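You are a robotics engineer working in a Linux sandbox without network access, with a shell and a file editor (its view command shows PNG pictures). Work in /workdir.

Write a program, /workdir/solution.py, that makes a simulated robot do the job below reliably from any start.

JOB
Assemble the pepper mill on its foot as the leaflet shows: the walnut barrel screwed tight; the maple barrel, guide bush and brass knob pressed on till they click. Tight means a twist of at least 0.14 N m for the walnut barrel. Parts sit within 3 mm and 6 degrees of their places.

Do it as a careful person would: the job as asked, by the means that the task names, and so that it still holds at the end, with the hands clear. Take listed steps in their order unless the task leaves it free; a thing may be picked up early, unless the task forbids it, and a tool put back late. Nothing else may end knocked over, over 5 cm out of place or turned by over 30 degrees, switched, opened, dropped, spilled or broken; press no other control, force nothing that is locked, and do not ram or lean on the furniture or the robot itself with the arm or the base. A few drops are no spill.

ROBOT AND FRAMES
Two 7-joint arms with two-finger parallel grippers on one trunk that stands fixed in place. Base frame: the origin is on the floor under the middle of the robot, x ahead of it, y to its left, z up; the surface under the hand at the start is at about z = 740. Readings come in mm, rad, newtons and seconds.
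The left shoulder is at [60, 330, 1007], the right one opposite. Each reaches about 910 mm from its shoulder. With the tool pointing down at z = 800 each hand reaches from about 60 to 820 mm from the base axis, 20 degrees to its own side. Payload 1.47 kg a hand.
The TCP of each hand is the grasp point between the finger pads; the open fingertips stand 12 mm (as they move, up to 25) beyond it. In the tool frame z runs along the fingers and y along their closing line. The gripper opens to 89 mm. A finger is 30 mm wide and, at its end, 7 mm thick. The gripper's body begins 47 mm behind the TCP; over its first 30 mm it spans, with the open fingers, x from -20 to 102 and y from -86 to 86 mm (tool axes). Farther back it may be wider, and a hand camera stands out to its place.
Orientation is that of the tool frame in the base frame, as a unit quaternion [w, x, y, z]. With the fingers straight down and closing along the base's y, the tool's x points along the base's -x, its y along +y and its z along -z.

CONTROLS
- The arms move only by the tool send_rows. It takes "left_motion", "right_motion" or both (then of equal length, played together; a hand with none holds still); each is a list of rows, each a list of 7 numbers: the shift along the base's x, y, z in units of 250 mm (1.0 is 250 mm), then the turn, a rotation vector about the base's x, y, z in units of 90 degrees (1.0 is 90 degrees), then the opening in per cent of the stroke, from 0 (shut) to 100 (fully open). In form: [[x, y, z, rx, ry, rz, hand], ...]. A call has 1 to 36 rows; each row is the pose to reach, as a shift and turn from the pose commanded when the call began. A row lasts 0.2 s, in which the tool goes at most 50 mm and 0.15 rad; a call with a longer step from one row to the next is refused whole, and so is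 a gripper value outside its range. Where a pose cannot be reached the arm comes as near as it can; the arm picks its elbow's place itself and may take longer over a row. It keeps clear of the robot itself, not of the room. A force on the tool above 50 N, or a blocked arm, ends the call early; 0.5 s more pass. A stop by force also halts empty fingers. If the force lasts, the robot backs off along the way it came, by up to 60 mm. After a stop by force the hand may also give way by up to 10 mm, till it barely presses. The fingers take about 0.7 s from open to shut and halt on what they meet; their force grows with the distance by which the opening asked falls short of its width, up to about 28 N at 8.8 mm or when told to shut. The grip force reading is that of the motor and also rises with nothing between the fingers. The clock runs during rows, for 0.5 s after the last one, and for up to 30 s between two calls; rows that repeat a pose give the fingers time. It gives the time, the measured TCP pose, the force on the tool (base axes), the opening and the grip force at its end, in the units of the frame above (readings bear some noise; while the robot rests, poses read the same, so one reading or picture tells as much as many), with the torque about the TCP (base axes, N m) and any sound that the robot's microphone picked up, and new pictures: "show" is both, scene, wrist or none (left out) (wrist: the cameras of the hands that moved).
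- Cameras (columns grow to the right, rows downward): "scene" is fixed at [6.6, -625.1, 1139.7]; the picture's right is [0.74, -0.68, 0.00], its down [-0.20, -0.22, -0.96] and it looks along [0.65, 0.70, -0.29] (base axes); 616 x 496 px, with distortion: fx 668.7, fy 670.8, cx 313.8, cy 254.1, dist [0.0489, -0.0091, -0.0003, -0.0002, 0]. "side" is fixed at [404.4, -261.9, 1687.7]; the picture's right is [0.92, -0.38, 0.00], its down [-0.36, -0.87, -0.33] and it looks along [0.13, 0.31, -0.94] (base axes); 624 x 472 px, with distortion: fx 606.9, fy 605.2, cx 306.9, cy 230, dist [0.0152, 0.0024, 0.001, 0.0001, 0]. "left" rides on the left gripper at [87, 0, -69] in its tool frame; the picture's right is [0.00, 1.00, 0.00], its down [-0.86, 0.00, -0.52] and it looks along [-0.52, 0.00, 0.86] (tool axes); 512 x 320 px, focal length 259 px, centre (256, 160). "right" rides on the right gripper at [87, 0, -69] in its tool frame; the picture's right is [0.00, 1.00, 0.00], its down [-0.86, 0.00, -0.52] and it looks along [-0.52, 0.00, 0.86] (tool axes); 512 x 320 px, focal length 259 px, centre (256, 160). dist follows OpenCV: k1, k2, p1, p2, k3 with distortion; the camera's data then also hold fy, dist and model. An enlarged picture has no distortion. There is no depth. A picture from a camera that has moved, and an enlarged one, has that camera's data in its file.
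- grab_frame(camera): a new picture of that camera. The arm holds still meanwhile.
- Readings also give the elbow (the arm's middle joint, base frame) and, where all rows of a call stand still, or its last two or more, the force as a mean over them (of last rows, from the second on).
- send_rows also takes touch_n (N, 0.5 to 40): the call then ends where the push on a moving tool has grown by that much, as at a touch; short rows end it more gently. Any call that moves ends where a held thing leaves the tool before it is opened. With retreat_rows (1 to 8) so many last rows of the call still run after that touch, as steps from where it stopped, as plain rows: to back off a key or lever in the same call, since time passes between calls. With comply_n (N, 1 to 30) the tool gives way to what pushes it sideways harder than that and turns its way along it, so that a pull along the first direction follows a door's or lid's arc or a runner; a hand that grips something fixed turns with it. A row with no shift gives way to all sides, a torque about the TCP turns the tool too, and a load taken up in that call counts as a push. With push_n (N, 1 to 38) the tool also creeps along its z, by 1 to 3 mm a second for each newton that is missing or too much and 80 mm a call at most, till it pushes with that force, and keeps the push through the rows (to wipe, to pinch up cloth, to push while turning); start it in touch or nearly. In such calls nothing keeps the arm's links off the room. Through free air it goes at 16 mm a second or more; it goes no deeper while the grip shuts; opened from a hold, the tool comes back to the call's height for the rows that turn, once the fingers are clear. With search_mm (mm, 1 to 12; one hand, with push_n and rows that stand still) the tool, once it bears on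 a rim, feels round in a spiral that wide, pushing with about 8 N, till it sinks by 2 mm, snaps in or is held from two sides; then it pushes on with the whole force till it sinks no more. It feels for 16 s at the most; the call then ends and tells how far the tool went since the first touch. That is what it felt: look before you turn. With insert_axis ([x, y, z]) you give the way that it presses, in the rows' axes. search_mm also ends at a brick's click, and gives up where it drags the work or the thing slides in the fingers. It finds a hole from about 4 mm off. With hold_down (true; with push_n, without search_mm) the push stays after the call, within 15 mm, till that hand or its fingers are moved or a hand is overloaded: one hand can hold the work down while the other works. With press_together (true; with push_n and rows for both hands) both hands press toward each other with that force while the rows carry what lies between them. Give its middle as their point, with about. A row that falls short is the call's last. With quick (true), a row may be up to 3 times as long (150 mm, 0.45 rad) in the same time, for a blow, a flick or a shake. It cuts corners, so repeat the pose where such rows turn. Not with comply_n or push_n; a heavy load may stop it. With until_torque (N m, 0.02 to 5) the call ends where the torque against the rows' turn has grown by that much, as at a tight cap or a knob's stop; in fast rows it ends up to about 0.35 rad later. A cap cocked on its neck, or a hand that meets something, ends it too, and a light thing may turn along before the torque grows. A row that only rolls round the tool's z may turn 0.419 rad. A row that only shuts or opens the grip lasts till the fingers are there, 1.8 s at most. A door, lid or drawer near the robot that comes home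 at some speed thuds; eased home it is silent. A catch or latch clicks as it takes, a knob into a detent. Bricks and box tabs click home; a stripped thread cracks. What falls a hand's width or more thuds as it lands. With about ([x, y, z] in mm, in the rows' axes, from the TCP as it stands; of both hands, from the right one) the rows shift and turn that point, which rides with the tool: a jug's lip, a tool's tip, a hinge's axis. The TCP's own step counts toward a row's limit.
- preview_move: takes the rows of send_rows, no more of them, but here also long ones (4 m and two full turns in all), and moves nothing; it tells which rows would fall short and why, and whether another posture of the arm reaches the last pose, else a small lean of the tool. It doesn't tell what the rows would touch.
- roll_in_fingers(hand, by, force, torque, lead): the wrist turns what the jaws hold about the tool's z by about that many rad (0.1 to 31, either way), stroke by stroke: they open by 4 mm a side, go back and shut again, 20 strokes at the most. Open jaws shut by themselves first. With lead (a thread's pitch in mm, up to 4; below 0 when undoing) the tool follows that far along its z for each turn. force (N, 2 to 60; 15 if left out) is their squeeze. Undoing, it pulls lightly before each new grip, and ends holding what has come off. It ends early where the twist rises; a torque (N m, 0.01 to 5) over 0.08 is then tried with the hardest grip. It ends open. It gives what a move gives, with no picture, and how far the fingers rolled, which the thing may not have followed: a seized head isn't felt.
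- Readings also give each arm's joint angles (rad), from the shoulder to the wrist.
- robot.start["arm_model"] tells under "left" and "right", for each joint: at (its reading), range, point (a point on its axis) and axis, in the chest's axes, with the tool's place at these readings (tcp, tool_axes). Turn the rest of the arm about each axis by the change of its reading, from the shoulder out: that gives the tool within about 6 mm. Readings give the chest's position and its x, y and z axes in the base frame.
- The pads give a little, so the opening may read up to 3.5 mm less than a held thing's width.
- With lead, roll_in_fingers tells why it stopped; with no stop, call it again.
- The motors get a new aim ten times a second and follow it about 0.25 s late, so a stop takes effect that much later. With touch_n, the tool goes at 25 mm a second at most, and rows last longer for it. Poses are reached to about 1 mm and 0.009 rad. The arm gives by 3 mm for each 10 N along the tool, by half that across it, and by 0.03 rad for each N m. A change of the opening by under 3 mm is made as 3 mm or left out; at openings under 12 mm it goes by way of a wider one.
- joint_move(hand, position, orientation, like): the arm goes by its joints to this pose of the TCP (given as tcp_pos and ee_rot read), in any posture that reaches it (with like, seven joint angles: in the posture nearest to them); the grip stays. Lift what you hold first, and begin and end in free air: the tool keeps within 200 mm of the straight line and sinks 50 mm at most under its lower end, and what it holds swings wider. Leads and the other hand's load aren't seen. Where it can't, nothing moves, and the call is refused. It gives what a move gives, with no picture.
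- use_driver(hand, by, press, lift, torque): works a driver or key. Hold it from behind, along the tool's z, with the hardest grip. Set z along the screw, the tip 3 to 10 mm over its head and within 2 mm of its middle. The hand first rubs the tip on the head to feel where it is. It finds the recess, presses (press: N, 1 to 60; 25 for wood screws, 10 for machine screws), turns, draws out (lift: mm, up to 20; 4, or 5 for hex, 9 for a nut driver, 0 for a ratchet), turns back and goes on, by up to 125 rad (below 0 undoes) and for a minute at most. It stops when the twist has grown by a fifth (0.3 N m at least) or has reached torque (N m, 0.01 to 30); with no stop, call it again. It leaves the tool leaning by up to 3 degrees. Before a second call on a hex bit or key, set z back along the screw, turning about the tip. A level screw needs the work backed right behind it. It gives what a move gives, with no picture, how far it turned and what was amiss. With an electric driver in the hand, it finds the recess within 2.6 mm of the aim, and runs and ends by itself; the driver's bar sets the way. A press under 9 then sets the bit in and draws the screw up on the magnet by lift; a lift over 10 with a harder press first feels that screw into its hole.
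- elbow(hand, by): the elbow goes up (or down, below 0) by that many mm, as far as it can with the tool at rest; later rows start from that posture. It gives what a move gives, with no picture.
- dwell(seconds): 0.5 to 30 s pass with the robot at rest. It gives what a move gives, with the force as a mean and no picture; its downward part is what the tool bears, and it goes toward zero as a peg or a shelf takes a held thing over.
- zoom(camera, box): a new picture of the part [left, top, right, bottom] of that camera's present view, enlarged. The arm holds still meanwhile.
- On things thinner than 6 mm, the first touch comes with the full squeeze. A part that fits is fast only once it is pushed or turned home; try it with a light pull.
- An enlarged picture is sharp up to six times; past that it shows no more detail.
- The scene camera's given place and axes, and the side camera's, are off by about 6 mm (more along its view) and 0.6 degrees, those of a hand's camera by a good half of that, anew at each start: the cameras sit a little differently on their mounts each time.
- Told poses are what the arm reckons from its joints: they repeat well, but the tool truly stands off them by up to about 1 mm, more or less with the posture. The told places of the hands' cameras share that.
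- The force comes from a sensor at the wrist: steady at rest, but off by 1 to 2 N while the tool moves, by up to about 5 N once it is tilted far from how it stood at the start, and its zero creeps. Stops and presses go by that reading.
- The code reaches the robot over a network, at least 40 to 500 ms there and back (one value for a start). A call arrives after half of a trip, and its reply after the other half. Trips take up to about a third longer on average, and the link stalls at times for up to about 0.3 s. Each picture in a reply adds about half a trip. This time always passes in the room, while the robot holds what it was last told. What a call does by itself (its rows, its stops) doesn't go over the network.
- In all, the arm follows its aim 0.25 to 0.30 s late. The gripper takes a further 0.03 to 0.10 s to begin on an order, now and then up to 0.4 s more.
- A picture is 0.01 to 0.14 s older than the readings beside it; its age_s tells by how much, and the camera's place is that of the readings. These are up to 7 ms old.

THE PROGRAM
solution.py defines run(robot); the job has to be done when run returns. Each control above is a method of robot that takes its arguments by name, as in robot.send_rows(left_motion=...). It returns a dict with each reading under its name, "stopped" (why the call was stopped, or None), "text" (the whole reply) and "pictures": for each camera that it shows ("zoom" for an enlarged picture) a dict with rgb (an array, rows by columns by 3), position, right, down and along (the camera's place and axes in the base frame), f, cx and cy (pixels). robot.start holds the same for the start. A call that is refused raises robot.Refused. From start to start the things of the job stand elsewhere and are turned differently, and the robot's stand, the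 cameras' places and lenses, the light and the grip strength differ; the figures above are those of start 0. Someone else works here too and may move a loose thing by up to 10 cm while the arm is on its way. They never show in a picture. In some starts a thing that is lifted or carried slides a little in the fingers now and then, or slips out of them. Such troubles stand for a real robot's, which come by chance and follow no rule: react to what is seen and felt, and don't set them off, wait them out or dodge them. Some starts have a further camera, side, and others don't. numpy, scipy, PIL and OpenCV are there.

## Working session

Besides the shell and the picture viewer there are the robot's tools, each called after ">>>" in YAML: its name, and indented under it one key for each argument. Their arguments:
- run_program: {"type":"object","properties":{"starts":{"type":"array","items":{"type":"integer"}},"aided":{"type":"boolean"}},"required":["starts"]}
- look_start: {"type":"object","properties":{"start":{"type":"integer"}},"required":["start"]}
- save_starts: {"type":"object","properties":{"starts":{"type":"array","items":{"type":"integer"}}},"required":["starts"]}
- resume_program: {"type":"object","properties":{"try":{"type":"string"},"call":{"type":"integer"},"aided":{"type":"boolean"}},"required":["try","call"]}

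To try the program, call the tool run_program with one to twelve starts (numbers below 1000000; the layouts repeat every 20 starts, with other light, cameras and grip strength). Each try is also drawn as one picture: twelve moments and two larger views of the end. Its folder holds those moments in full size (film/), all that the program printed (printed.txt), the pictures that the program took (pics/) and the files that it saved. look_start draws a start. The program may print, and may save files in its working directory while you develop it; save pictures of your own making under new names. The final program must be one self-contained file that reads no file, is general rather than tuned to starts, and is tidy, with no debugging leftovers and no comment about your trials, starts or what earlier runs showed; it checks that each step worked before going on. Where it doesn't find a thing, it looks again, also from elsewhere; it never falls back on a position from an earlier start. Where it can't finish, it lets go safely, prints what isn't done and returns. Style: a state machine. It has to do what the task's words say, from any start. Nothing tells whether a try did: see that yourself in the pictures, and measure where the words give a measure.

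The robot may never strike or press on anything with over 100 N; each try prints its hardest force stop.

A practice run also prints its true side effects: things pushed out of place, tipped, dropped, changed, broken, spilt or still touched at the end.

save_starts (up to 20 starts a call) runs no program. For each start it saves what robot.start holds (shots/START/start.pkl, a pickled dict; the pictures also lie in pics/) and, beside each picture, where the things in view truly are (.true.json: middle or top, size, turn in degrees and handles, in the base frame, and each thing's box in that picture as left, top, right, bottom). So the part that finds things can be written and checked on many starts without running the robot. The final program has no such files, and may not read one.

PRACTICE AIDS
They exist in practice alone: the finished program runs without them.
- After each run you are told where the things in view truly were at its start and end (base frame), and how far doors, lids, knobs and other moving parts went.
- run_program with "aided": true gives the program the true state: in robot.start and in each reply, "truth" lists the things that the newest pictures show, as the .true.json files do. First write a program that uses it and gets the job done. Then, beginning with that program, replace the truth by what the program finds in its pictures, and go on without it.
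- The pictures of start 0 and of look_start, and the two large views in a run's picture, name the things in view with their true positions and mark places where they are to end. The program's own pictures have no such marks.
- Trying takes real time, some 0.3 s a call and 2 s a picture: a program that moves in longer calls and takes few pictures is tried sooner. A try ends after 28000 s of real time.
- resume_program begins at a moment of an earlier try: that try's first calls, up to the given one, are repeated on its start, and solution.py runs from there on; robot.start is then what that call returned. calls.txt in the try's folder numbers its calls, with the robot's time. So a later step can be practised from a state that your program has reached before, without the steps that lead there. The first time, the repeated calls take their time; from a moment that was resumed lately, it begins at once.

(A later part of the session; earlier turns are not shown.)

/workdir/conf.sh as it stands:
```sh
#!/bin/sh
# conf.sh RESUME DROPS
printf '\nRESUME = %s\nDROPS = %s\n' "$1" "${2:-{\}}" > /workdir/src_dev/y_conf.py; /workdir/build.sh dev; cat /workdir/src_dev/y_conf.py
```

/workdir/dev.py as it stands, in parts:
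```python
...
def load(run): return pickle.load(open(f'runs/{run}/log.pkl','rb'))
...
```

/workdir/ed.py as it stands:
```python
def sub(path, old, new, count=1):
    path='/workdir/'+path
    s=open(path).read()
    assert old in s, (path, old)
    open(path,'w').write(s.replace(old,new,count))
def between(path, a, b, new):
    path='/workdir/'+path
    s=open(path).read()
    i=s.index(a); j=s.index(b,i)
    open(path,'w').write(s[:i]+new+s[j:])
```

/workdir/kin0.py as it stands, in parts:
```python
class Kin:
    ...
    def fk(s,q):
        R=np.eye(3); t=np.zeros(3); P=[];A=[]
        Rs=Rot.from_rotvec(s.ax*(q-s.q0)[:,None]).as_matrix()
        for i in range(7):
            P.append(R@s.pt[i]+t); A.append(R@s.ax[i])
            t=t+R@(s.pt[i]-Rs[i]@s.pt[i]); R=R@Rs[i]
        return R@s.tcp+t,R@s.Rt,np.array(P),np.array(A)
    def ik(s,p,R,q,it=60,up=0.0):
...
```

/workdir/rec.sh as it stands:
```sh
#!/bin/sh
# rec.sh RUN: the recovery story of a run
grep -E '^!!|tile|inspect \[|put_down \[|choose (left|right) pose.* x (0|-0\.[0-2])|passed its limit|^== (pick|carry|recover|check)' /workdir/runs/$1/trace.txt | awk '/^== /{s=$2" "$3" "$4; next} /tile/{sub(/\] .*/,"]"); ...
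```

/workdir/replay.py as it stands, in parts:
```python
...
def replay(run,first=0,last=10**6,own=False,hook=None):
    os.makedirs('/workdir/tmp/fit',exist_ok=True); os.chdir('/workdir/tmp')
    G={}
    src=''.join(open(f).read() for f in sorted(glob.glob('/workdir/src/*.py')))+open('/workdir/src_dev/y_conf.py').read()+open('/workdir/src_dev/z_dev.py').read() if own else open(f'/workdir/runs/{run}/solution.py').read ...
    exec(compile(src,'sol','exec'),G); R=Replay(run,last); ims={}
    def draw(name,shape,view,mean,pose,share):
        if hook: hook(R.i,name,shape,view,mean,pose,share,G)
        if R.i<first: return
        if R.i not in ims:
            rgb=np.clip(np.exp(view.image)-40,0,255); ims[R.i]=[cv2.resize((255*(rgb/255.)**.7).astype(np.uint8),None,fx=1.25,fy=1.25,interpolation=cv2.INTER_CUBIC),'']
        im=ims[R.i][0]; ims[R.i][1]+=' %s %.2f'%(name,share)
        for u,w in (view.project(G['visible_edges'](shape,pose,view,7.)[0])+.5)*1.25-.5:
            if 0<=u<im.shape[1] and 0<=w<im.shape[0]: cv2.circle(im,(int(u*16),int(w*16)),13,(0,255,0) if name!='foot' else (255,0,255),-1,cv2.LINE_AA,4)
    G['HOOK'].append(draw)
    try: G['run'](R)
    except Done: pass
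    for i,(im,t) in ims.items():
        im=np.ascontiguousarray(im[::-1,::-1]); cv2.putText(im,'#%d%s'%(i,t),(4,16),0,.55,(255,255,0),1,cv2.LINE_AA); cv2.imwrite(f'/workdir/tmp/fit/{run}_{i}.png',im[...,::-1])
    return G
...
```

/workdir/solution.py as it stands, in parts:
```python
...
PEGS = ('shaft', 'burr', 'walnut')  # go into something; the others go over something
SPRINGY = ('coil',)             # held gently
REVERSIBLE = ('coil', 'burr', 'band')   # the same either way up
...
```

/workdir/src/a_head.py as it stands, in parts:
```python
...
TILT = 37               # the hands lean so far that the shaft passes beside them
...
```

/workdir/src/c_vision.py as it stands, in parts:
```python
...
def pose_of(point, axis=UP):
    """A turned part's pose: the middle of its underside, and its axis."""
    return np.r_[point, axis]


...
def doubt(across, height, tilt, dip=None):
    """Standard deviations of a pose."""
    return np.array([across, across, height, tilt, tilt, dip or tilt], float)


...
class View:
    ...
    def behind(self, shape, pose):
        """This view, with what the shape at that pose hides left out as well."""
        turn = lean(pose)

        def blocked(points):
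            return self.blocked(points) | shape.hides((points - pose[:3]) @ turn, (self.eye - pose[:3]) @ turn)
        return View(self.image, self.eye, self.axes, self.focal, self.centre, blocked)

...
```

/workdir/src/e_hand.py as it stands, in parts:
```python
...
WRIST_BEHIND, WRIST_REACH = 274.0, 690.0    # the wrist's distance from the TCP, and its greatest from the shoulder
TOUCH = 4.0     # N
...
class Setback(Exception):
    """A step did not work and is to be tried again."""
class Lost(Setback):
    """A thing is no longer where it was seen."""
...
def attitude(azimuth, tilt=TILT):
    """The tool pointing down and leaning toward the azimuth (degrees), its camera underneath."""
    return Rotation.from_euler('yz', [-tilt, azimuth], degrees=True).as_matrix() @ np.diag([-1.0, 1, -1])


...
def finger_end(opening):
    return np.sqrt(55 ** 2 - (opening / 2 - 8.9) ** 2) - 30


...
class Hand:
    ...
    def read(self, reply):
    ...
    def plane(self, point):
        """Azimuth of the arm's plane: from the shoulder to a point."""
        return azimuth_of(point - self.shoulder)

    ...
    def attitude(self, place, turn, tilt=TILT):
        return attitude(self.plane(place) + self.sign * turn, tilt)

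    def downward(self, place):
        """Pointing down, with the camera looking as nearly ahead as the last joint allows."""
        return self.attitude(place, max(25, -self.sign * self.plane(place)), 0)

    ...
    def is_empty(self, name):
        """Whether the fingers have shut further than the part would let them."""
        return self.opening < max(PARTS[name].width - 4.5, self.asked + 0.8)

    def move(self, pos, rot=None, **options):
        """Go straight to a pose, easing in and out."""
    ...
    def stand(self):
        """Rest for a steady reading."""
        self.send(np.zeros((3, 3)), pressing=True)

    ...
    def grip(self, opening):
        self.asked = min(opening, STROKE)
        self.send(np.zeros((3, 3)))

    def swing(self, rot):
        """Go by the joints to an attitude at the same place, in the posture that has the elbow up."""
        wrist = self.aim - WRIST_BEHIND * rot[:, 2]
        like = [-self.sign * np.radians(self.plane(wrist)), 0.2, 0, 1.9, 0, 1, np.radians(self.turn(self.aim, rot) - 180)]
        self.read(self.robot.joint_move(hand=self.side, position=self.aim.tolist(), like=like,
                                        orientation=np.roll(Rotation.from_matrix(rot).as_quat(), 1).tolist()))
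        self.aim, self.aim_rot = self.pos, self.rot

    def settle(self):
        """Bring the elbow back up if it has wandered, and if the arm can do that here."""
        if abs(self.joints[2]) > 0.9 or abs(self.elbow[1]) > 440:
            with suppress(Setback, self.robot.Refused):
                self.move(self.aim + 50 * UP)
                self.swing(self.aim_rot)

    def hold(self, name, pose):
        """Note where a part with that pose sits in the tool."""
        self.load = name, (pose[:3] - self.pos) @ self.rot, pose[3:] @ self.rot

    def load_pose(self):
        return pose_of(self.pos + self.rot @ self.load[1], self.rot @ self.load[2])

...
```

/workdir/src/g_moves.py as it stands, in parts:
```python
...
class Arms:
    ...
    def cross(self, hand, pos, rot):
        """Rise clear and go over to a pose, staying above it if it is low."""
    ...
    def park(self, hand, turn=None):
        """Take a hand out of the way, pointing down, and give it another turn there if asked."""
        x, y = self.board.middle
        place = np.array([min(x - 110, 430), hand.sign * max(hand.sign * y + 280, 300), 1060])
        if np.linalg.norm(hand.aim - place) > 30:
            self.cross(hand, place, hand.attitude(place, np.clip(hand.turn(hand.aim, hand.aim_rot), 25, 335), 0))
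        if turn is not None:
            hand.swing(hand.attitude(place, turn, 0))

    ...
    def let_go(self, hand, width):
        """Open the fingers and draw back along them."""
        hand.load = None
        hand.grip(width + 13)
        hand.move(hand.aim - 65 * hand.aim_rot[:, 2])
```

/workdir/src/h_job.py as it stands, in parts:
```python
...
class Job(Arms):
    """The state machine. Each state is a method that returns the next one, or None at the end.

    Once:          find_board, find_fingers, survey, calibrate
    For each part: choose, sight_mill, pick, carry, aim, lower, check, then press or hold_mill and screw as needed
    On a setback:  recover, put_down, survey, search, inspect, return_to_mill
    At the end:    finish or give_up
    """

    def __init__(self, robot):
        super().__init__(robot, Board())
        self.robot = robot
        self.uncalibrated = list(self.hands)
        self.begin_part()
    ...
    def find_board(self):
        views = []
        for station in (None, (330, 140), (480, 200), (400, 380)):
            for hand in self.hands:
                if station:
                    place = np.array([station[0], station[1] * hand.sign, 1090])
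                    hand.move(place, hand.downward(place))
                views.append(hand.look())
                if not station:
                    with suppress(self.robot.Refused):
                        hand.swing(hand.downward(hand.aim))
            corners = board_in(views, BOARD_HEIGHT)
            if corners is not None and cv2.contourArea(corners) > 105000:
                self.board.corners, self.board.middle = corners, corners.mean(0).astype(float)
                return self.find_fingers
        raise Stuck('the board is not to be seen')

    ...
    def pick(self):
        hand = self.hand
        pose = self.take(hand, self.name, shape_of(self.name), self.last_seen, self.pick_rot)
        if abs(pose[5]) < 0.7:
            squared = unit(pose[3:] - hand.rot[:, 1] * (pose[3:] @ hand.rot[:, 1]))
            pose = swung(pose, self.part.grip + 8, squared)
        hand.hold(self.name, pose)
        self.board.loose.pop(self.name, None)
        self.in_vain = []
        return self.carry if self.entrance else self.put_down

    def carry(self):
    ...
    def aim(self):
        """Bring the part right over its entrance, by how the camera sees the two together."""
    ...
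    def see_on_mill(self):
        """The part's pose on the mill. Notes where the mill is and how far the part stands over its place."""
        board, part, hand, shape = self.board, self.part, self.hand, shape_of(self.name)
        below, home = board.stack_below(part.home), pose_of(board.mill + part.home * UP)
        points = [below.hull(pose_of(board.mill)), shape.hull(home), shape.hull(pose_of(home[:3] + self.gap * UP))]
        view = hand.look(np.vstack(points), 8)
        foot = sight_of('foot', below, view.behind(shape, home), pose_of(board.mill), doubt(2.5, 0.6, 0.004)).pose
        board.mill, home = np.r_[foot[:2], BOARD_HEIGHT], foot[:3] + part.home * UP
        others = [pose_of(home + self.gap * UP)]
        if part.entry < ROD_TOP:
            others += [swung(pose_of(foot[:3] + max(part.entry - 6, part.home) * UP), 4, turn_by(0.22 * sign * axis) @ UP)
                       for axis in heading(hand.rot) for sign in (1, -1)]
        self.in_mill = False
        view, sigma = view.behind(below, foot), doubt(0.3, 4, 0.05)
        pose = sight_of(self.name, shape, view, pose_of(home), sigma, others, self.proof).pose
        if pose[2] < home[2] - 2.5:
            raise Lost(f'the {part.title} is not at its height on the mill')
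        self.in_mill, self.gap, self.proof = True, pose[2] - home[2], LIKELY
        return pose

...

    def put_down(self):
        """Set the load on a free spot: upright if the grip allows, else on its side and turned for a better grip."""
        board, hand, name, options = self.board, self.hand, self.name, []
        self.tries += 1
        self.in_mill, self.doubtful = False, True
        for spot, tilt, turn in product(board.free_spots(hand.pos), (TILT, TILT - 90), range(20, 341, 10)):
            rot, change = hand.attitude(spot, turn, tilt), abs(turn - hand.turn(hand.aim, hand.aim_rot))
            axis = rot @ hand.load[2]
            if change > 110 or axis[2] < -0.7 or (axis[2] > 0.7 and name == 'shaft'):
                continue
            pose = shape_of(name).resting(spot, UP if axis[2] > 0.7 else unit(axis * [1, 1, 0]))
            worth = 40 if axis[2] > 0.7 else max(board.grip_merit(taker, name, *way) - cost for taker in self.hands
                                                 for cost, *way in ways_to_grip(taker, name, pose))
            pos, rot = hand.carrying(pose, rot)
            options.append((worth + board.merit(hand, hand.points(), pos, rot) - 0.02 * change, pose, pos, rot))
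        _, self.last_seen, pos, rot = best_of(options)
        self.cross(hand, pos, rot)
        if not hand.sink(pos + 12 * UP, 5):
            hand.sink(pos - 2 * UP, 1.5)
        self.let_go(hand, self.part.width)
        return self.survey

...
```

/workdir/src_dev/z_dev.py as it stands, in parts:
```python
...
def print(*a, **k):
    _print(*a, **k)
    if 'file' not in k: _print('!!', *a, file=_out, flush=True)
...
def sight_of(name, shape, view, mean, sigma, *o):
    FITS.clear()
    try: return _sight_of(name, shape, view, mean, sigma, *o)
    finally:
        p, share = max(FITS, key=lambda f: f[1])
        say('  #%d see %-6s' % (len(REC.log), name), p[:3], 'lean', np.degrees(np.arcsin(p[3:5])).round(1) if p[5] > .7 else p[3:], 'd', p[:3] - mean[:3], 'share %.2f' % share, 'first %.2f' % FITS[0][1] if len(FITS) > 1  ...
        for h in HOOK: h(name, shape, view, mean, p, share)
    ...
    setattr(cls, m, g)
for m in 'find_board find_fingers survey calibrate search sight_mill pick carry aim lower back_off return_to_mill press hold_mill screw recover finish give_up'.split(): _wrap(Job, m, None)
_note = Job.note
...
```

```bash
cd /workdir && python3 - <<'E'
from ed import *
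sub('src/h_job.py',"""        view, sigma = view.behind(below, foot), doubt(0.3, 4, 0.05)
        pose = sight_of(self.name, shape, view, pose_of(home), sigma, others, self.proof).pose
        if pose[2] < home[2] - 2.5:
            raise Lost(f'the {part.title} is not at its height on the mill')
""","""        view = view.behind(below, foot)
        pose = sight_of(self.name, shape, view, pose_of(home), doubt(0.3, 4, 0.05), others, self.proof).pose
        if pose[2] < home[2] - 2.5:     # the fit has strayed into what lies below
            pose = sight_of(self.name, shape, view, pose_of(home), doubt(0.3, 0.7, 0.05), (), self.proof).pose
""")
E
for r in 033_start21 034_start36 034_start43; do echo $r; grep -E '^== carry' runs/$r/trace.txt | awk '{printf "%s %s  ", $3, $4}'; echo; done; python3 - <<'E'
import pickle
s,log=pickle.load(open('/workdir/runs/033_start21/replies.pkl','rb'))
import json
print(json.dumps(s['arm_model']['left'])[:1500])
E
ls /workdir/*.py
```

```text
033_start21
shaft #46  coil #71  burr #97  seat #121  walnut #148  band #261  maple #306  bush #354  head #397  collar #423  knob #448  
034_start36
shaft #45  coil #74  burr #99  seat #123  walnut #150  band #266  maple #293  bush #342  head #387  collar #414  knob #439  
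034_start43
shaft #45  coil #73  burr #99  seat #129  walnut #156  band #280  maple #306  bush #351  head #392  collar #417  knob #440  
{"at": [1.06884, -0.45099, -0.39828, 2.06961, -0.17017, 1.4933, -2.4213], "range": [[-3.05433, 3.05433], [-2.02458, 2.05949], [-3.05433, 3.05433], [-0.05236, 3.15905], [-3.05433, 3.05433], [-1.65806, 3.10669], [-3.05433, 3.05433]], "point": [[60.0, 330.0, 0.0], [60.0, 330.0, 0.0], [-1.5, 442.0, 263.7], [37.3, 413.6, 284.8], [307.1, 194.3, 334.3], [307.1, 194.3, 334.3], [364.2, 144.2, 237.3]], "axis": [[0.0, 0.0, -1.0], [0.8766, 0.4811, 0.0], [0.2097, -0.3822, -0.9], [0.6401, 0.7494, -0.169], [-0.7494, 0.6576, 0.0777], [0.6596, 0.7516, -0.0001], [0.0002, 0.0, 1.0]], "slides": [false, false, false, false, false, false, false], "tcp": [364.2, 144.2, 87.5], "tool_axes": [[-1.0, 0.0, 0.0002], [0.0, 1.0, 0.0], [-0.0002, 0.0, -1.0]]}
/workdir/absent.py
/workdir/ba.py
/workdir/bench.py
/workdir/calls.py
/workdir/cmp.py
/workdir/cmpo.py
/workdir/ctl.py
/workdir/dev.py
/workdir/dv.py
/workdir/e1.py
/workdir/e10.py
/workdir/e2.py
/workdir/e3.py
/workdir/e3lib.py
/workdir/e4.py
/workdir/e5.py
/workdir/e6.py
/workdir/e7.py
/workdir/e8.py
/workdir/e9.py
/workdir/ed.py
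/workdir/elbows.py
/workdir/fing.py
/workdir/inhand.py
/workdir/kin0.py
/workdir/lasttruth.py
/workdir/lib0.py
/workdir/miss.py
/workdir/mont.py
/workdir/picn.py
/workdir/prof0.py
/workdir/prof1.py
/workdir/reach.py
/workdir/refit.py
/workdir/replay.py
/workdir/slips.py
/workdir/solution.py
/workdir/summ.py
/workdir/t1.py
/workdir/t10.py
/workdir/t2.py
/workdir/t3.py
/workdir/t4.py
/workdir/t5.py
/workdir/t6.py
/workdir/t7.py
/workdir/t8.py
/workdir/t9.py
/workdir/tiles.py
/workdir/tune.py
/workdir/tw.py
```

```bash
cd /workdir && cat kin0.py; cat ctl.py; sed -n 1,60p src/c_vision.py
```

```text
class Kin:
    def __init__(s,start,h):
        m=start['arm_model'][h]; s.h=h
        s.q0=np.array(m['at']); s.lim=np.array(m['range']); C=np.array(start['chest axes']).T; o=np.array(start['chest position'])
        s.pt=np.array(m['point'])@C.T+o; s.ax=np.array(m['axis'])@C.T; s.ax/=np.linalg.norm(s.ax,axis=1)[:,None]
        s.tcp=C@m['tcp']+o; s.Rt=C@np.array(m['tool_axes']).T
    def fk(s,q):
        R=np.eye(3); t=np.zeros(3); P=[];A=[]
        Rs=Rot.from_rotvec(s.ax*(q-s.q0)[:,None]).as_matrix()
        for i in range(7):
            P.append(R@s.pt[i]+t); A.append(R@s.ax[i])
            t=t+R@(s.pt[i]-Rs[i]@s.pt[i]); R=R@Rs[i]
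        return R@s.tcp+t,R@s.Rt,np.array(P),np.array(A)
    def ik(s,p,R,q,it=60,up=0.0):
        q=np.array(q,float)
        for k in range(it):
            t,Rq,P,A=s.fk(q)
            e=np.r_[(p-t)/300,Rot.from_matrix(R@Rq.T).as_rotvec()]
            J=np.vstack([np.cross(A,t-P).T/300,A.T])
            Ji=J.T@np.linalg.inv(J@J.T+1e-3*np.eye(6))
            dq=Ji@e
            if up and k<it-15:
                g=np.r_[np.cross(A[:3],P[3]-P[:3])[:,2]/300,np.zeros(4)]
                dq+=up*(g-Ji@(J@g))
            dq*=min(1,0.3/max(np.abs(dq).max(),1e-9)); q+=dq
            if np.linalg.norm(e)<1e-4 and not up: break
        return q,np.linalg.norm(e)
import pickle, sys, numpy as np
from scipy.spatial.transform import Rotation as Rot
exec(open('kin0.py').read())
np.set_printoptions(precision=2, suppress=True, linewidth=220)
def swivel(K, q):
    t, R, P, A = K.fk(q)
    sh, el, wr = P[1], P[3], P[5]
    u = (wr - sh) / np.linalg.norm(wr - sh); e = el - sh; e -= u * (e @ u); up = np.array([0, 0, 1.]) - u * u[2]; up /= np.linalg.norm(up)
    return np.degrees(np.arctan2(e @ np.cross(up, u), e @ up)) * (1 if K.h == 'left' else -1)
def follow(K, q, p1, R1, n=12):
    p0, R0, _, _ = K.fk(q); w = Rot.from_matrix(R1 @ R0.T).as_rotvec()
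    for s in np.arange(1, n + 1) / n:
        q, e = K.ik(p0 + s * (p1 - p0), Rot.from_rotvec(s * w).as_matrix() @ R0, q, it=8)
    return q
if __name__ == '__main__':
    start, log = pickle.load(open('runs/%s/replies.pkl' % sys.argv[1], 'rb'))
    side = sys.argv[2]; K = Kin(start, side); q = np.array(start[side + '_joint angles'])
    for i, (m, kw, r) in enumerate(log[:int(sys.argv[3])]):
        if not isinstance(r, dict) or side + '_elbow' not in r: continue
        q1 = np.array(r[side + '_joint angles'])
        if m == 'send_rows' and abs(q1 - q).max() > 0.25:
            p1, R1, _, _ = K.fk(q1); qs = follow(K, q, p1, R1)
            print(i + 1, p1.round(), q1, 'sim', qs[:3], 'swivel %.0f -> %.0f sim %.0f' % (swivel(K, q), swivel(K, q1), swivel(K, qs)))
        q = q1


# ---------------------------------------------------------------- geometry and edge fitting

def unit(v):
    return v / np.linalg.norm(v, axis=-1, keepdims=True)


def turn_by(rotvec):
    return Rotation.from_rotvec(rotvec).as_matrix()


def turn_onto(start, end):
    """The least rotation that takes one unit vector to another."""
    swing = np.cross(start, end) + [0, 1e-12, 0]
    return turn_by(unit(swing) * np.arctan2(np.linalg.norm(swing), start @ end))


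def pose_of(point, axis=UP):
    """A turned part's pose: the middle of its underside, and its axis."""
    return np.r_[point, axis]


def lean(pose):
    return turn_onto(UP, pose[3:])


def swung(pose, height, axis):
    """The pose with another axis, turned about the point at a height on the old one."""
    return pose_of(pose[:3] + height * (pose[3:] - axis), axis)


def doubt(across, height, tilt, dip=None):
    """Standard deviations of a pose."""
    return np.array([across, across, height, tilt, tilt, dip or tilt], float)


class Shape:
    """A turned body, given by closed outlines that run up their outer side.

    Only its span of heights is fitted. rough tells how far the real edges may lie off the outlines.
    """

    def __init__(self, loops, span=(-np.inf, np.inf), rough=0.06):
        self.rough = rough
        loops = [np.array(loop, float) for loop in loops]
        self.a = np.vstack(loops)
        self.b = np.vstack([np.roll(loop, -1, 0) for loop in loops])
        before = np.vstack([np.roll(loop, 1, 0) for loop in loops])
        self.normal = unit((self.b - self.a) @ [[0, -1], [1, 0]])
        self.normal_before = unit((self.a - before) @ [[0, -1], [1, 0]])
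        self.crease = (self.normal * self.normal_before).sum(1) < np.cos(np.radians(38))
        self.bottom, self.top = np.clip(span, self.a[:, 1].min(), self.a[:, 1].max())
        self.radius = self.a[(self.a[:, 1] >= self.bottom) & (self.a[:, 1] <= self.top), 0].max()

    def middle(self, pose):
        return pose[:3] + pose[3:] * (self.top + self.bottom) / 2

    def flipped(self, pose):
        return swung(pose, (self.top + self.bottom) / 2, -pose[3:])
```

```bash
cd /workdir && cat > ho.py <<'E'
import pickle,glob
exec(open('ctl.py').read().split("if __name__")[0])
G={}; exec(''.join(open(f).read() for f in sorted(glob.glob('src/*.py'))),G); att=G['attitude']; tb=G['turn_by']
start,_=pickle.load(open('runs/033_start21/replies.pkl','rb'))
K={s:Kin(start,s) for s in('left','right')}
rng=np.random.default_rng(0)
def solve(side,p,R):
    k=K[side]; out=[]
    for j7 in(-2.5,-1,1,2.5):
      for j5 in (-1,0,1):
        q,e=k.ik(p,R,[0,.2,0,1.6,j5,1,j7],it=80,up=.3)
        q[[0,2,4,6]]=(q[[0,2,4,6]]+np.pi)%(2*np.pi)-np.pi
        m=np.minimum(q-k.lim[:,0],k.lim[:,1]-q).min()
        if e<2e-3 and m>0 and abs(q[2])<1.5 and not any(abs(q-o[1]).max()<.3 for o in out): out.append((m,q,k.fk(q)[2][3]))
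    return sorted(out,key=lambda o:-o[0])[:2]
for giver,taker,sg in(('left','right',1),):
  for x in (400,480):
   for az in (90,110):
    for tilt in(-53,-75):
      R=att(az*sg,tilt); a=R@att(0,37).T@[0,0,-1.]; p=np.array([x,0,1040.])
      print('x',x,'az',az,'tilt',tilt,'axis',a)
      for m,q,el in solve(giver,p,R): print('   giver',round(m,2),q,el.round())
      for s in(1,-1):
        Rt=np.c_[s*R[:,1],np.cross(-a,s*R[:,1]),-a]
        for m,q,el in solve(taker,p,Rt): print('   taker',s,round(m,2),q,el.round(),'cam',Rt[:,0])
E
python3 ho.py
```

```text
x 400 az 90 tilt -53 axis [-0. -1. -0.]
   giver 0.78 [ 0.34 -0.3   0.13  2.38  1.16  0.93 -1.78] [  24.  335. 1302.]
   giver 0.77 [ 0.67 -0.3  -0.16  2.39  1.08  0.85 -1.74] [  36.  359. 1302.]
   taker 1 0.63 [ 1.45 -0.27 -1.11  2.53  1.69  1.16  2.24] [ 100. -391. 1295.] cam [-1.  0.  0.]
   taker 1 0.62 [ 0.49 -0.12 -0.21  2.53  1.77  1.37  2.27] [  80. -332. 1304.] cam [-1.  0.  0.]
   taker -1 0.63 [ 0.86 -0.14 -0.56  2.53  1.75  1.32 -0.88] [  84. -345. 1303.] cam [ 1. -0. -0.]
   taker -1 0.62 [ 0.16 -0.12  0.12  2.54  1.79  1.4  -0.87] [  77. -321. 1304.] cam [ 1. -0. -0.]
x 400 az 90 tilt -75 axis [-0.   -0.93  0.37]
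   giver 0.67 [ 0.19 -0.24  0.15  2.49  1.6   1.17 -2.21] [  40.  325. 1304.]
   giver 0.67 [ 0.81 -0.26 -0.42  2.49  1.53  1.03 -2.21] [  56.  366. 1302.]
   taker 1 0.42 [ 0.45 -0.27 -0.05  2.46  1.45  1.02  2.63] [  37. -344. 1303.] cam [-1.  0.  0.]
   taker 1 0.4 [ 0.97 -0.31 -0.51  2.46  1.37  0.88  2.65] [  55. -383. 1300.] cam [-1.  0.  0.]
   taker -1 0.7 [ 0.31 -0.27  0.08  2.46  1.47  1.06 -0.51] [  33. -334. 1303.] cam [ 1. -0. -0.]
   taker -1 0.7 [ 0.72 -0.28 -0.29  2.46  1.41  0.96 -0.5 ] [  45. -363. 1302.] cam [ 1. -0. -0.]
x 400 az 110 tilt -53 axis [ 0.34 -0.94 -0.  ]
   giver 0.63 [ 0.58 -0.42  0.1   2.53  1.24  0.49 -1.52] [  -3.  365. 1296.]
   giver 0.56 [ 1.28 -0.51 -0.52  2.59  0.79  0.22 -1.22] [  56.  436. 1285.]
   taker 1 0.73 [ 0.22  0.14 -0.01  2.24  1.47  1.67  2.33] [ 150. -310. 1290.] cam [-0.94 -0.34  0.  ]
   taker -1 0.92 [ 0.61  0.15 -0.42  2.24  1.5   1.72 -0.82] [ 147. -295. 1290.] cam [ 0.94  0.34 -0.  ]
   taker -1 0.91 [ 0.14  0.14  0.07  2.24  1.47  1.66 -0.81] [ 150. -313. 1290.] cam [ 0.94  0.34 -0.  ]
x 400 az 110 tilt -75 axis [ 0.32 -0.87  0.37]
   giver 0.56 [ 0.96  0.03 -0.7   2.6  -1.15 -1.06  0.5 ] [ 116.  309. 1298.]
   giver 0.52 [ 0.51 -0.42  0.07  2.63  2.    0.71 -2.27] [  -4.  361. 1296.]
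   taker 1 0.49 [ 0.27 -0.03  0.03  2.2   1.22  1.4   2.56] [ 101. -317. 1301.] cam [-0.94 -0.34  0.  ]
   taker 1 0.47 [ 1.5  -0.09 -1.17  2.21  1.17  1.33  2.58] [ 108. -338. 1301.] cam [-0.94 -0.34  0.  ]
   taker -1 0.96 [ 0.24 -0.03  0.06  2.2   1.22  1.4  -0.58] [ 101. -317. 1301.] cam [ 0.94  0.34 -0.  ]
   taker -1 0.95 [ 0.63 -0.03 -0.33  2.2   1.22  1.39 -0.58] [ 102. -320. 1301.] cam [ 0.94  0.34 -0.  ]
x 480 az 90 tilt -53 axis [-0. -1. -0.]
   giver 1.03 [ 0.12 -0.05  0.27  2.13  1.11  0.99 -1.81] [  94.  312. 1302.]
   giver 1.03 [ 0.53 -0.05 -0.14  2.13  1.09  0.97 -1.8 ] [  96.  317. 1302.]
   taker 1 0.74 [-0.06  0.12  0.3   2.27  1.72  1.39  2.31] [ 146. -320. 1292.] cam [-1.  0.  0.]
   taker 1 0.74 [ 0.24  0.12 -0.02  2.27  1.73  1.42  2.32] [ 144. -310. 1292.] cam [-1.  0.  0.]
   taker -1 0.89 [ 0.09  0.12  0.14  2.27  1.73  1.4  -0.83] [ 145. -315. 1292.] cam [ 1. -0. -0.]
   taker -1 0.89 [ 0.68  0.13 -0.47  2.27  1.76  1.47 -0.82] [ 141. -296. 1291.] cam [ 1. -0. -0.]
x 480 az 90 tilt -75 axis [-0.   -0.93  0.37]
   giver 0.86 [-0.02  0.01  0.3   2.23  1.53  1.19 -2.2 ] [ 115.  315. 1299.]
   giver 0.86 [ 0.69  0.01 -0.41  2.23  1.53  1.2  -2.2 ] [ 114.  313. 1299.]
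   taker 1 0.43 [ 0.25 -0.02  0.07  2.2   1.41  1.1   2.63] [ 105. -315. 1301.] cam [-1.  0.  0.]
   taker 1 0.42 [ 1.64 -0.07 -1.29  2.2   1.37  1.04  2.64] [ 111. -332. 1300.] cam [-1.  0.  0.]
   taker -1 0.96 [ 0.22 -0.02  0.09  2.2   1.41  1.11 -0.51] [ 105. -315. 1301.] cam [ 1. -0. -0.]
   taker -1 0.96 [ 0.61 -0.02 -0.29  2.2   1.41  1.1  -0.51] [ 106. -317. 1301.] cam [ 1. -0. -0.]
x 480 az 110 tilt -53 axis [ 0.34 -0.94 -0.  ]
   giver 0.86 [ 0.31 -0.19  0.22  2.3   1.25  0.6  -1.62] [  52.  320. 1304.]
   giver 0.85 [ 0.79 -0.19 -0.23  2.31  1.17  0.52 -1.58] [  65.  342. 1304.]
   taker 1 0.65 [0.1  0.36 0.08 1.94 1.44 1.68 2.4 ] [ 211. -310. 1263.] cam [-0.94 -0.34  0.  ]
   taker -1 1.22 [ 0.12  0.36  0.06  1.94  1.44  1.68 -0.74] [ 211. -309. 1263.] cam [ 0.94  0.34 -0.  ]
x 480 az 110 tilt -75 axis [ 0.32 -0.87  0.37]
   giver 0.75 [ 0.51 -0.17 -0.06  2.41  1.89  0.79 -2.27] [  64.  331. 1305.]
   giver 0.74 [ 0.2  -0.17  0.24  2.41  1.91  0.83 -2.26] [  58.  318. 1304.]
   taker 1 0.45 [0.11 0.21 0.14 1.91 1.17 1.44 2.6 ] [ 171. -310. 1282.] cam [-0.94 -0.34  0.  ]
   taker -1 1.25 [ 0.2   0.21  0.05  1.91  1.18  1.45 -0.55] [ 170. -305. 1282.] cam [ 0.94  0.34 -0.  ]
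```

```bash
cd /workdir && python3 - <<'E'
from ed import *
between('src/e_hand.py',"    def swing(self, rot):","    def settle(self):",'''    def swing(self, pos, rot, turn=None):
        """Go by the joints to a pose, in the posture that has the elbow up and the last joint near a turn."""
        wrist, turn = pos - WRIST_BEHIND * rot[:, 2], turn or self.turn(pos, rot)
        like = [-self.sign * np.radians(self.plane(wrist)), 0.2, 0, 1.9, 0, 1, np.radians(turn - 180)]
        self.read(self.robot.joint_move(hand=self.side, position=pos.tolist(), like=like,
                                        orientation=np.roll(Rotation.from_matrix(rot).as_quat(), 1).tolist()))
        self.aim, self.aim_rot = self.pos, self.rot

''')
sub('src/e_hand.py',"self.swing(self.aim_rot)","self.swing(self.aim, self.aim_rot)")
sub('src/h_job.py',"hand.swing(hand.downward(hand.aim))","hand.swing(hand.aim, hand.downward(hand.aim))")
sub('src/g_moves.py',"hand.swing(hand.attitude(place, turn, 0))","hand.swing(hand.aim, hand.attitude(place, turn, 0))")
sub('src/a_head.py',"SPRINGY =","WIDE = ('maple', 'head')        # both hands can hold them at once\nSPRINGY =")
sub('src/h_job.py',"""        return self.carry if self.entrance else self.put_down
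""","""        if self.entrance:
            return self.carry
        return self.hand_over if pose[5] < -0.7 and self.name in WIDE else self.put_down
""")
sub('src/h_job.py',"""    def put_down(self):""",'''    def hand_over(self):
        """Right an upturned part: hold it out with its top toward the other hand, which takes it from that side."""
        giver, taker, part, spot = self.hand, self.other, self.part, np.array([460, 0, 1040])
        giver.move(np.r_[giver.aim[:2], spot[2]])
        giver.swing(spot, attitude(90 * giver.sign, TILT - 90))
        giver.stand()
        pose, ahead = giver.load_pose(), taker.sign * giver.rot[:, 1]
        pos = pose[:3] + (part.grip + 2 + finger_end(part.width)) * pose[3:]
        rot = np.c_[ahead, np.cross(ahead, pose[3:]), -pose[3:]]
        taker.grip(part.width + 18)
        taker.swing(pos + 120 * pose[3:], rot, 130)
        taker.move(pos, rot, touch_n=TOUCH + 1)
        taker.grip(0)
        if taker.is_empty(self.name):
            raise Setback(f'the {taker.side} hand missed the {part.title}')
        taker.hold(self.name, pose)
        self.hand = taker
        self.let_go(giver, part.width)
        for hand in (giver, taker):
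            hand.move(hand.aim + [0, 130 * hand.sign, 0])
            hand.swing(hand.aim, hand.attitude(hand.aim, 45, 0))
        self.park(giver)
        return self.put_down

    def put_down(self):''')
sub('src/h_job.py',"On a setback:  recover, put_down, survey, search, inspect, return_to_mill","On a setback:  recover, put_down, survey, search, inspect, hand_over, return_to_mill")
sub('src_dev/z_dev.py',"screw recover finish","screw recover hand_over finish")
E
./conf.sh "('033_start21', 397, 0)" "{('head','carry'):((-50,80,62),125), ('collar','carry'):((-50,80,62),125), ('knob','carry'):((-50,80,62),125)}"; grep -n 'def doubt' -A1 solution.py | head -3; python3 - <<'E'
import pickle
print([(n,m) for n,m,b in pickle.load(open('/workdir/runs/033_start21/states.pkl','rb')) if n==397])
E
```

```text
1675 solution.py

RESUME = ('033_start21', 397, 0)
DROPS = {('head','carry'):((-50,80,62),125), ('collar','carry'):((-50,80,62),125), ('knob','carry'):((-50,80,62),125)}
104:def doubt(across, height, tilt, dip=None):
105-    """Standard deviations of a pose."""
[(397, 'carry')]Traceback (most recent call last):
  File "<stdin>", line 14, in <module>
  File "/workdir/ed.py", line 4, in sub
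    assert old in s, (path, old)
           ^^^^^^^^
AssertionError: ('/workdir/src/a_head.py', 'SPRINGY =')
```

>>> resume_program:
  try: "033_start21"
  call: 397
  aided: true

```text
start 21: the program ran to its end; ended at 1449 s after 310 calls; force stops 0; side effects: none; picture: runs/035_start21/film.png
truly, at the start (base frame, mm): mill foot middle [560.0, 5.0, 766.0], turned -90.0 degrees; grinder shaft middle [610.0, 100.0, 830.0], turned -90.0 degrees; coil spring middle [435.0, 95.0, 761.0], turned -90.0 degrees; ring burr middle [435.0, 185.0, 765.0], turned -90.0 degrees; blue spring seat middle [525.0, 105.0, 758.0], turned -90.0 degrees; purple band middle [435.0, -95.0, 758.0], turned -90.0 degrees; domed mill head middle [540.0, -190.0, 771.0], turned -90.0 degrees; steel collar middle [515.0, -100.0, 758.0], turned -90.0 degrees; walnut barrel middle [605.0, -100.0, 788.0], turned -90.0 degrees; maple barrel middle [605.0, 190.0, 775.0], turned -90.0 degrees; guide bush middle [435.0, -185.0, 762.0], turned -90.0 degrees; brass knob middle [515.0, 190.0, 763.0], turned -90.0 degrees; assembly board middle [520.0, 5.0, 747.0], turned -90.0 degrees
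truly, at the end (base frame, mm): mill foot middle [561.0, 5.0, 766.0], turned -90.0 degrees; grinder shaft middle [561.0, 5.0, 838.0], turned -101.0 degrees; coil spring middle [561.0, 5.0, 783.0], turned -93.0 degrees; ring burr middle [561.0, 5.0, 773.0], turned -102.0 degrees; blue spring seat middle [560.0, 5.0, 794.0], turned -98.0 degrees; purple band middle [561.0, 5.0, 825.0], turned -89.0 degrees; domed mill head middle [367.0, -88.0, 763.0], turned -8.0 degrees; steel collar middle [515.0, -100.0, 758.0], turned -90.0 degrees; walnut barrel middle [561.0, 5.0, 804.0], turned -87.0 degrees; maple barrel middle [561.0, 5.0, 850.0], turned -99.0 degrees; guide bush middle [561.0, 5.0, 872.0], turned -78.0 degrees; brass knob middle [515.0, 190.0, 763.0], turned -90.0 degrees; yellow cloth middle [545.0, 460.0, 762.0], its own corners [[488.0, 520.0, 741.0], [439.0, 419.0, 744.0], [624.0, 459.0, 741.0], [588.0, 572.0, 741.0]], 24% lying open; assembly board middle [520.0, 5.0, 747.0], turned -90.0 degrees
Setback: induced drop
Setback: the domed head is not where it should be
Setback: the domed head is not where it should be
The domed head is not on the board or near it
Not done: domed head, steel collar, brass knob
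calls 310 robot time 1448.5
```

```bash
cd /workdir && grep -n 'swing(' src/*.py && grep -n SPRINGY src/[ab]*.py && python3 - <<'E'
from ed import *
sub('src/b_shapes.py',"SPRINGY =","WIDE = ('maple', 'head')        # both hands can hold them at once\nSPRINGY =")
sub('src/h_job.py',"""        return self.carry if self.entrance else self.put_down
""","""        if self.entrance:
            return self.carry
        return self.hand_over if pose[5] < -0.7 and self.name in WIDE else self.put_down
""")
sub('src/h_job.py',"""    def put_down(self):""",'''    def hand_over(self):
        """Right an upturned part: hold it out with its top toward the other hand, which takes it from that side."""
        giver, taker, part, spot = self.hand, self.other, self.part, np.array([460, 0, 1040])
        giver.move(np.r_[giver.aim[:2], spot[2]])
        giver.swing(spot, attitude(90 * giver.sign, TILT - 90))
        giver.stand()
        pose, ahead = giver.load_pose(), taker.sign * giver.rot[:, 1]
        pos = pose[:3] + (part.grip + 2 + finger_end(part.width)) * pose[3:]
        rot = np.c_[ahead, np.cross(ahead, pose[3:]), -pose[3:]]
        taker.grip(part.width + 18)
        taker.swing(pos + 120 * pose[3:], rot, 130)
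        taker.move(pos, rot, touch_n=TOUCH + 1)
        taker.grip(0)
        if taker.is_empty(self.name):
            raise Setback(f'the {taker.side} hand missed the {part.title}')
        taker.hold(self.name, pose)
        self.hand = taker
        self.let_go(giver, part.width)
        for hand in (giver, taker):
            hand.move(hand.aim + [0, 130 * hand.sign, 0])
            hand.swing(hand.aim, hand.attitude(hand.aim, 45, 0))
        self.park(giver)
        return self.put_down

    def put_down(self):''')
sub('src/h_job.py',"On a setback:  recover, put_down, survey, search, inspect, return_to_mill","On a setback:  recover, put_down, survey, search, inspect, hand_over, return_to_mill")
sub('src_dev/z_dev.py',"screw recover finish","screw recover hand_over finish")
E
./build.sh dev; ./rec.sh 035_start21 | head -20; grep -E '^== pick' runs/035_start21/trace.txt
```

```text
src/e_hand.py:251:    def swing(self, pos, rot, turn=None):
src/e_hand.py:264:                self.swing(self.aim, self.aim_rot)
src/g_moves.py:57:            hand.swing(hand.aim, hand.attitude(place, turn, 0))
src/h_job.py:82:                        hand.swing(hand.aim, hand.downward(hand.aim))
src/b_shapes.py:4:SPRINGY = ('coil',)             # held gently
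1702 solution.py
carry head #0 > !! Setback: induced drop
 #26 tile 1.05 [487.87 -84.96 758.14 0. -0. 1. ]
 #30 inspect [482.81 -84.79 788. -0. -0. -1. ]
 #45 put_down [ 444.11 -121.87 781.4 -0.65 0.76 0. ] turn 72 x 0.80
 #56 tile 1.12 [402.51 -71.79 760.29 0. 0. 1. ]
 #60 inspect [400.61 -72.39 788. -0. -0. -1. ]
 #75 put_down [ 444.06 -121.91 781.4 -0.65 0.76 -0. ] turn 72 x 0.80
 #86 tile 1.10 [405.33 -75.63 759.9 -0. 0. 1. ]
 #90 inspect [403.45 -75.81 788. -0. -0. -1. ]
 #105 put_down [ 444.04 -121.93 781.4 -0.65 0.76 -0. ] turn 72 x 0.80
 #116 tile 1.13 [409.82 -71.18 759.55 -0. 0. 1. ]
 #120 inspect [406.78 -71.97 788. -0. -0. -1. ]
 #135 put_down [ 444.1 -121.87 781.4 -0.65 0.76 0. ] turn 72 x 0.80
 #146 tile 1.07 [405.88 -71.42 759.79 -0. -0. 1. ]
 #150 inspect [403.96 -71.81 788. -0. -0. -1. ]
 #165 put_down [ 444.07 -121.9 781.4 -0.65 0.76 -0. ] turn 72 x 0.80
 #176 tile 0.74 [377.07 -92.2 763.1 -0.91 0.4 0.08]
 #178 tile 0.78 [377.48 -87.43 767.38 -0.99 -0.08 0.07]
 #180 tile
 #183 tile
== pick head  #30 t=824
== pick head  #60 t=889
== pick head  #90 t=956
== pick head  #120 t=1024
== pick head  #150 t=1091
== pick head  #206 t=1218
```

>>> resume_program:
  try: "033_start21"
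  call: 397
  aided: true

```text
start 21: the program ran to its end; ended at 1347 s after 274 calls; force stops 0; side effects: none; picture: runs/036_start21/film.png
truly, at the start (base frame, mm): mill foot middle [560.0, 5.0, 766.0], turned -90.0 degrees; grinder shaft middle [610.0, 100.0, 830.0], turned -90.0 degrees; coil spring middle [435.0, 95.0, 761.0], turned -90.0 degrees; ring burr middle [435.0, 185.0, 765.0], turned -90.0 degrees; blue spring seat middle [525.0, 105.0, 758.0], turned -90.0 degrees; purple band middle [435.0, -95.0, 758.0], turned -90.0 degrees; domed mill head middle [540.0, -190.0, 771.0], turned -90.0 degrees; steel collar middle [515.0, -100.0, 758.0], turned -90.0 degrees; walnut barrel middle [605.0, -100.0, 788.0], turned -90.0 degrees; maple barrel middle [605.0, 190.0, 775.0], turned -90.0 degrees; guide bush middle [435.0, -185.0, 762.0], turned -90.0 degrees; brass knob middle [515.0, 190.0, 763.0], turned -90.0 degrees; assembly board middle [520.0, 5.0, 747.0], turned -90.0 degrees
truly, at the end (base frame, mm): mill foot middle [561.0, 5.0, 766.0], turned -91.0 degrees; grinder shaft middle [561.0, 5.0, 838.0], turned -102.0 degrees; purple band middle [561.0, 5.0, 825.0], turned -89.0 degrees; domed mill head middle [561.0, 4.0, 888.0], turned -164.0 degrees; steel collar middle [561.0, 5.0, 909.0], turned -150.0 degrees; walnut barrel middle [561.0, 5.0, 804.0], turned -87.0 degrees; maple barrel middle [561.0, 5.0, 850.0], turned -99.0 degrees; guide bush middle [561.0, 5.0, 872.0], turned -78.0 degrees; brass knob middle [561.0, 5.0, 923.0], turned -43.0 degrees; yellow cloth middle [545.0, 460.0, 762.0], its own corners [[488.0, 520.0, 741.0], [439.0, 419.0, 744.0], [624.0, 459.0, 741.0], [588.0, 572.0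, 741.0]], 24% lying open; assembly board middle [520.0, 5.0, 747.0], turned -90.0 degrees
Setback: induced drop
Setback: it found no way there; nothing moved
Setback: induced drop
Setback: induced drop
calls 274 robot time 1347.4
```

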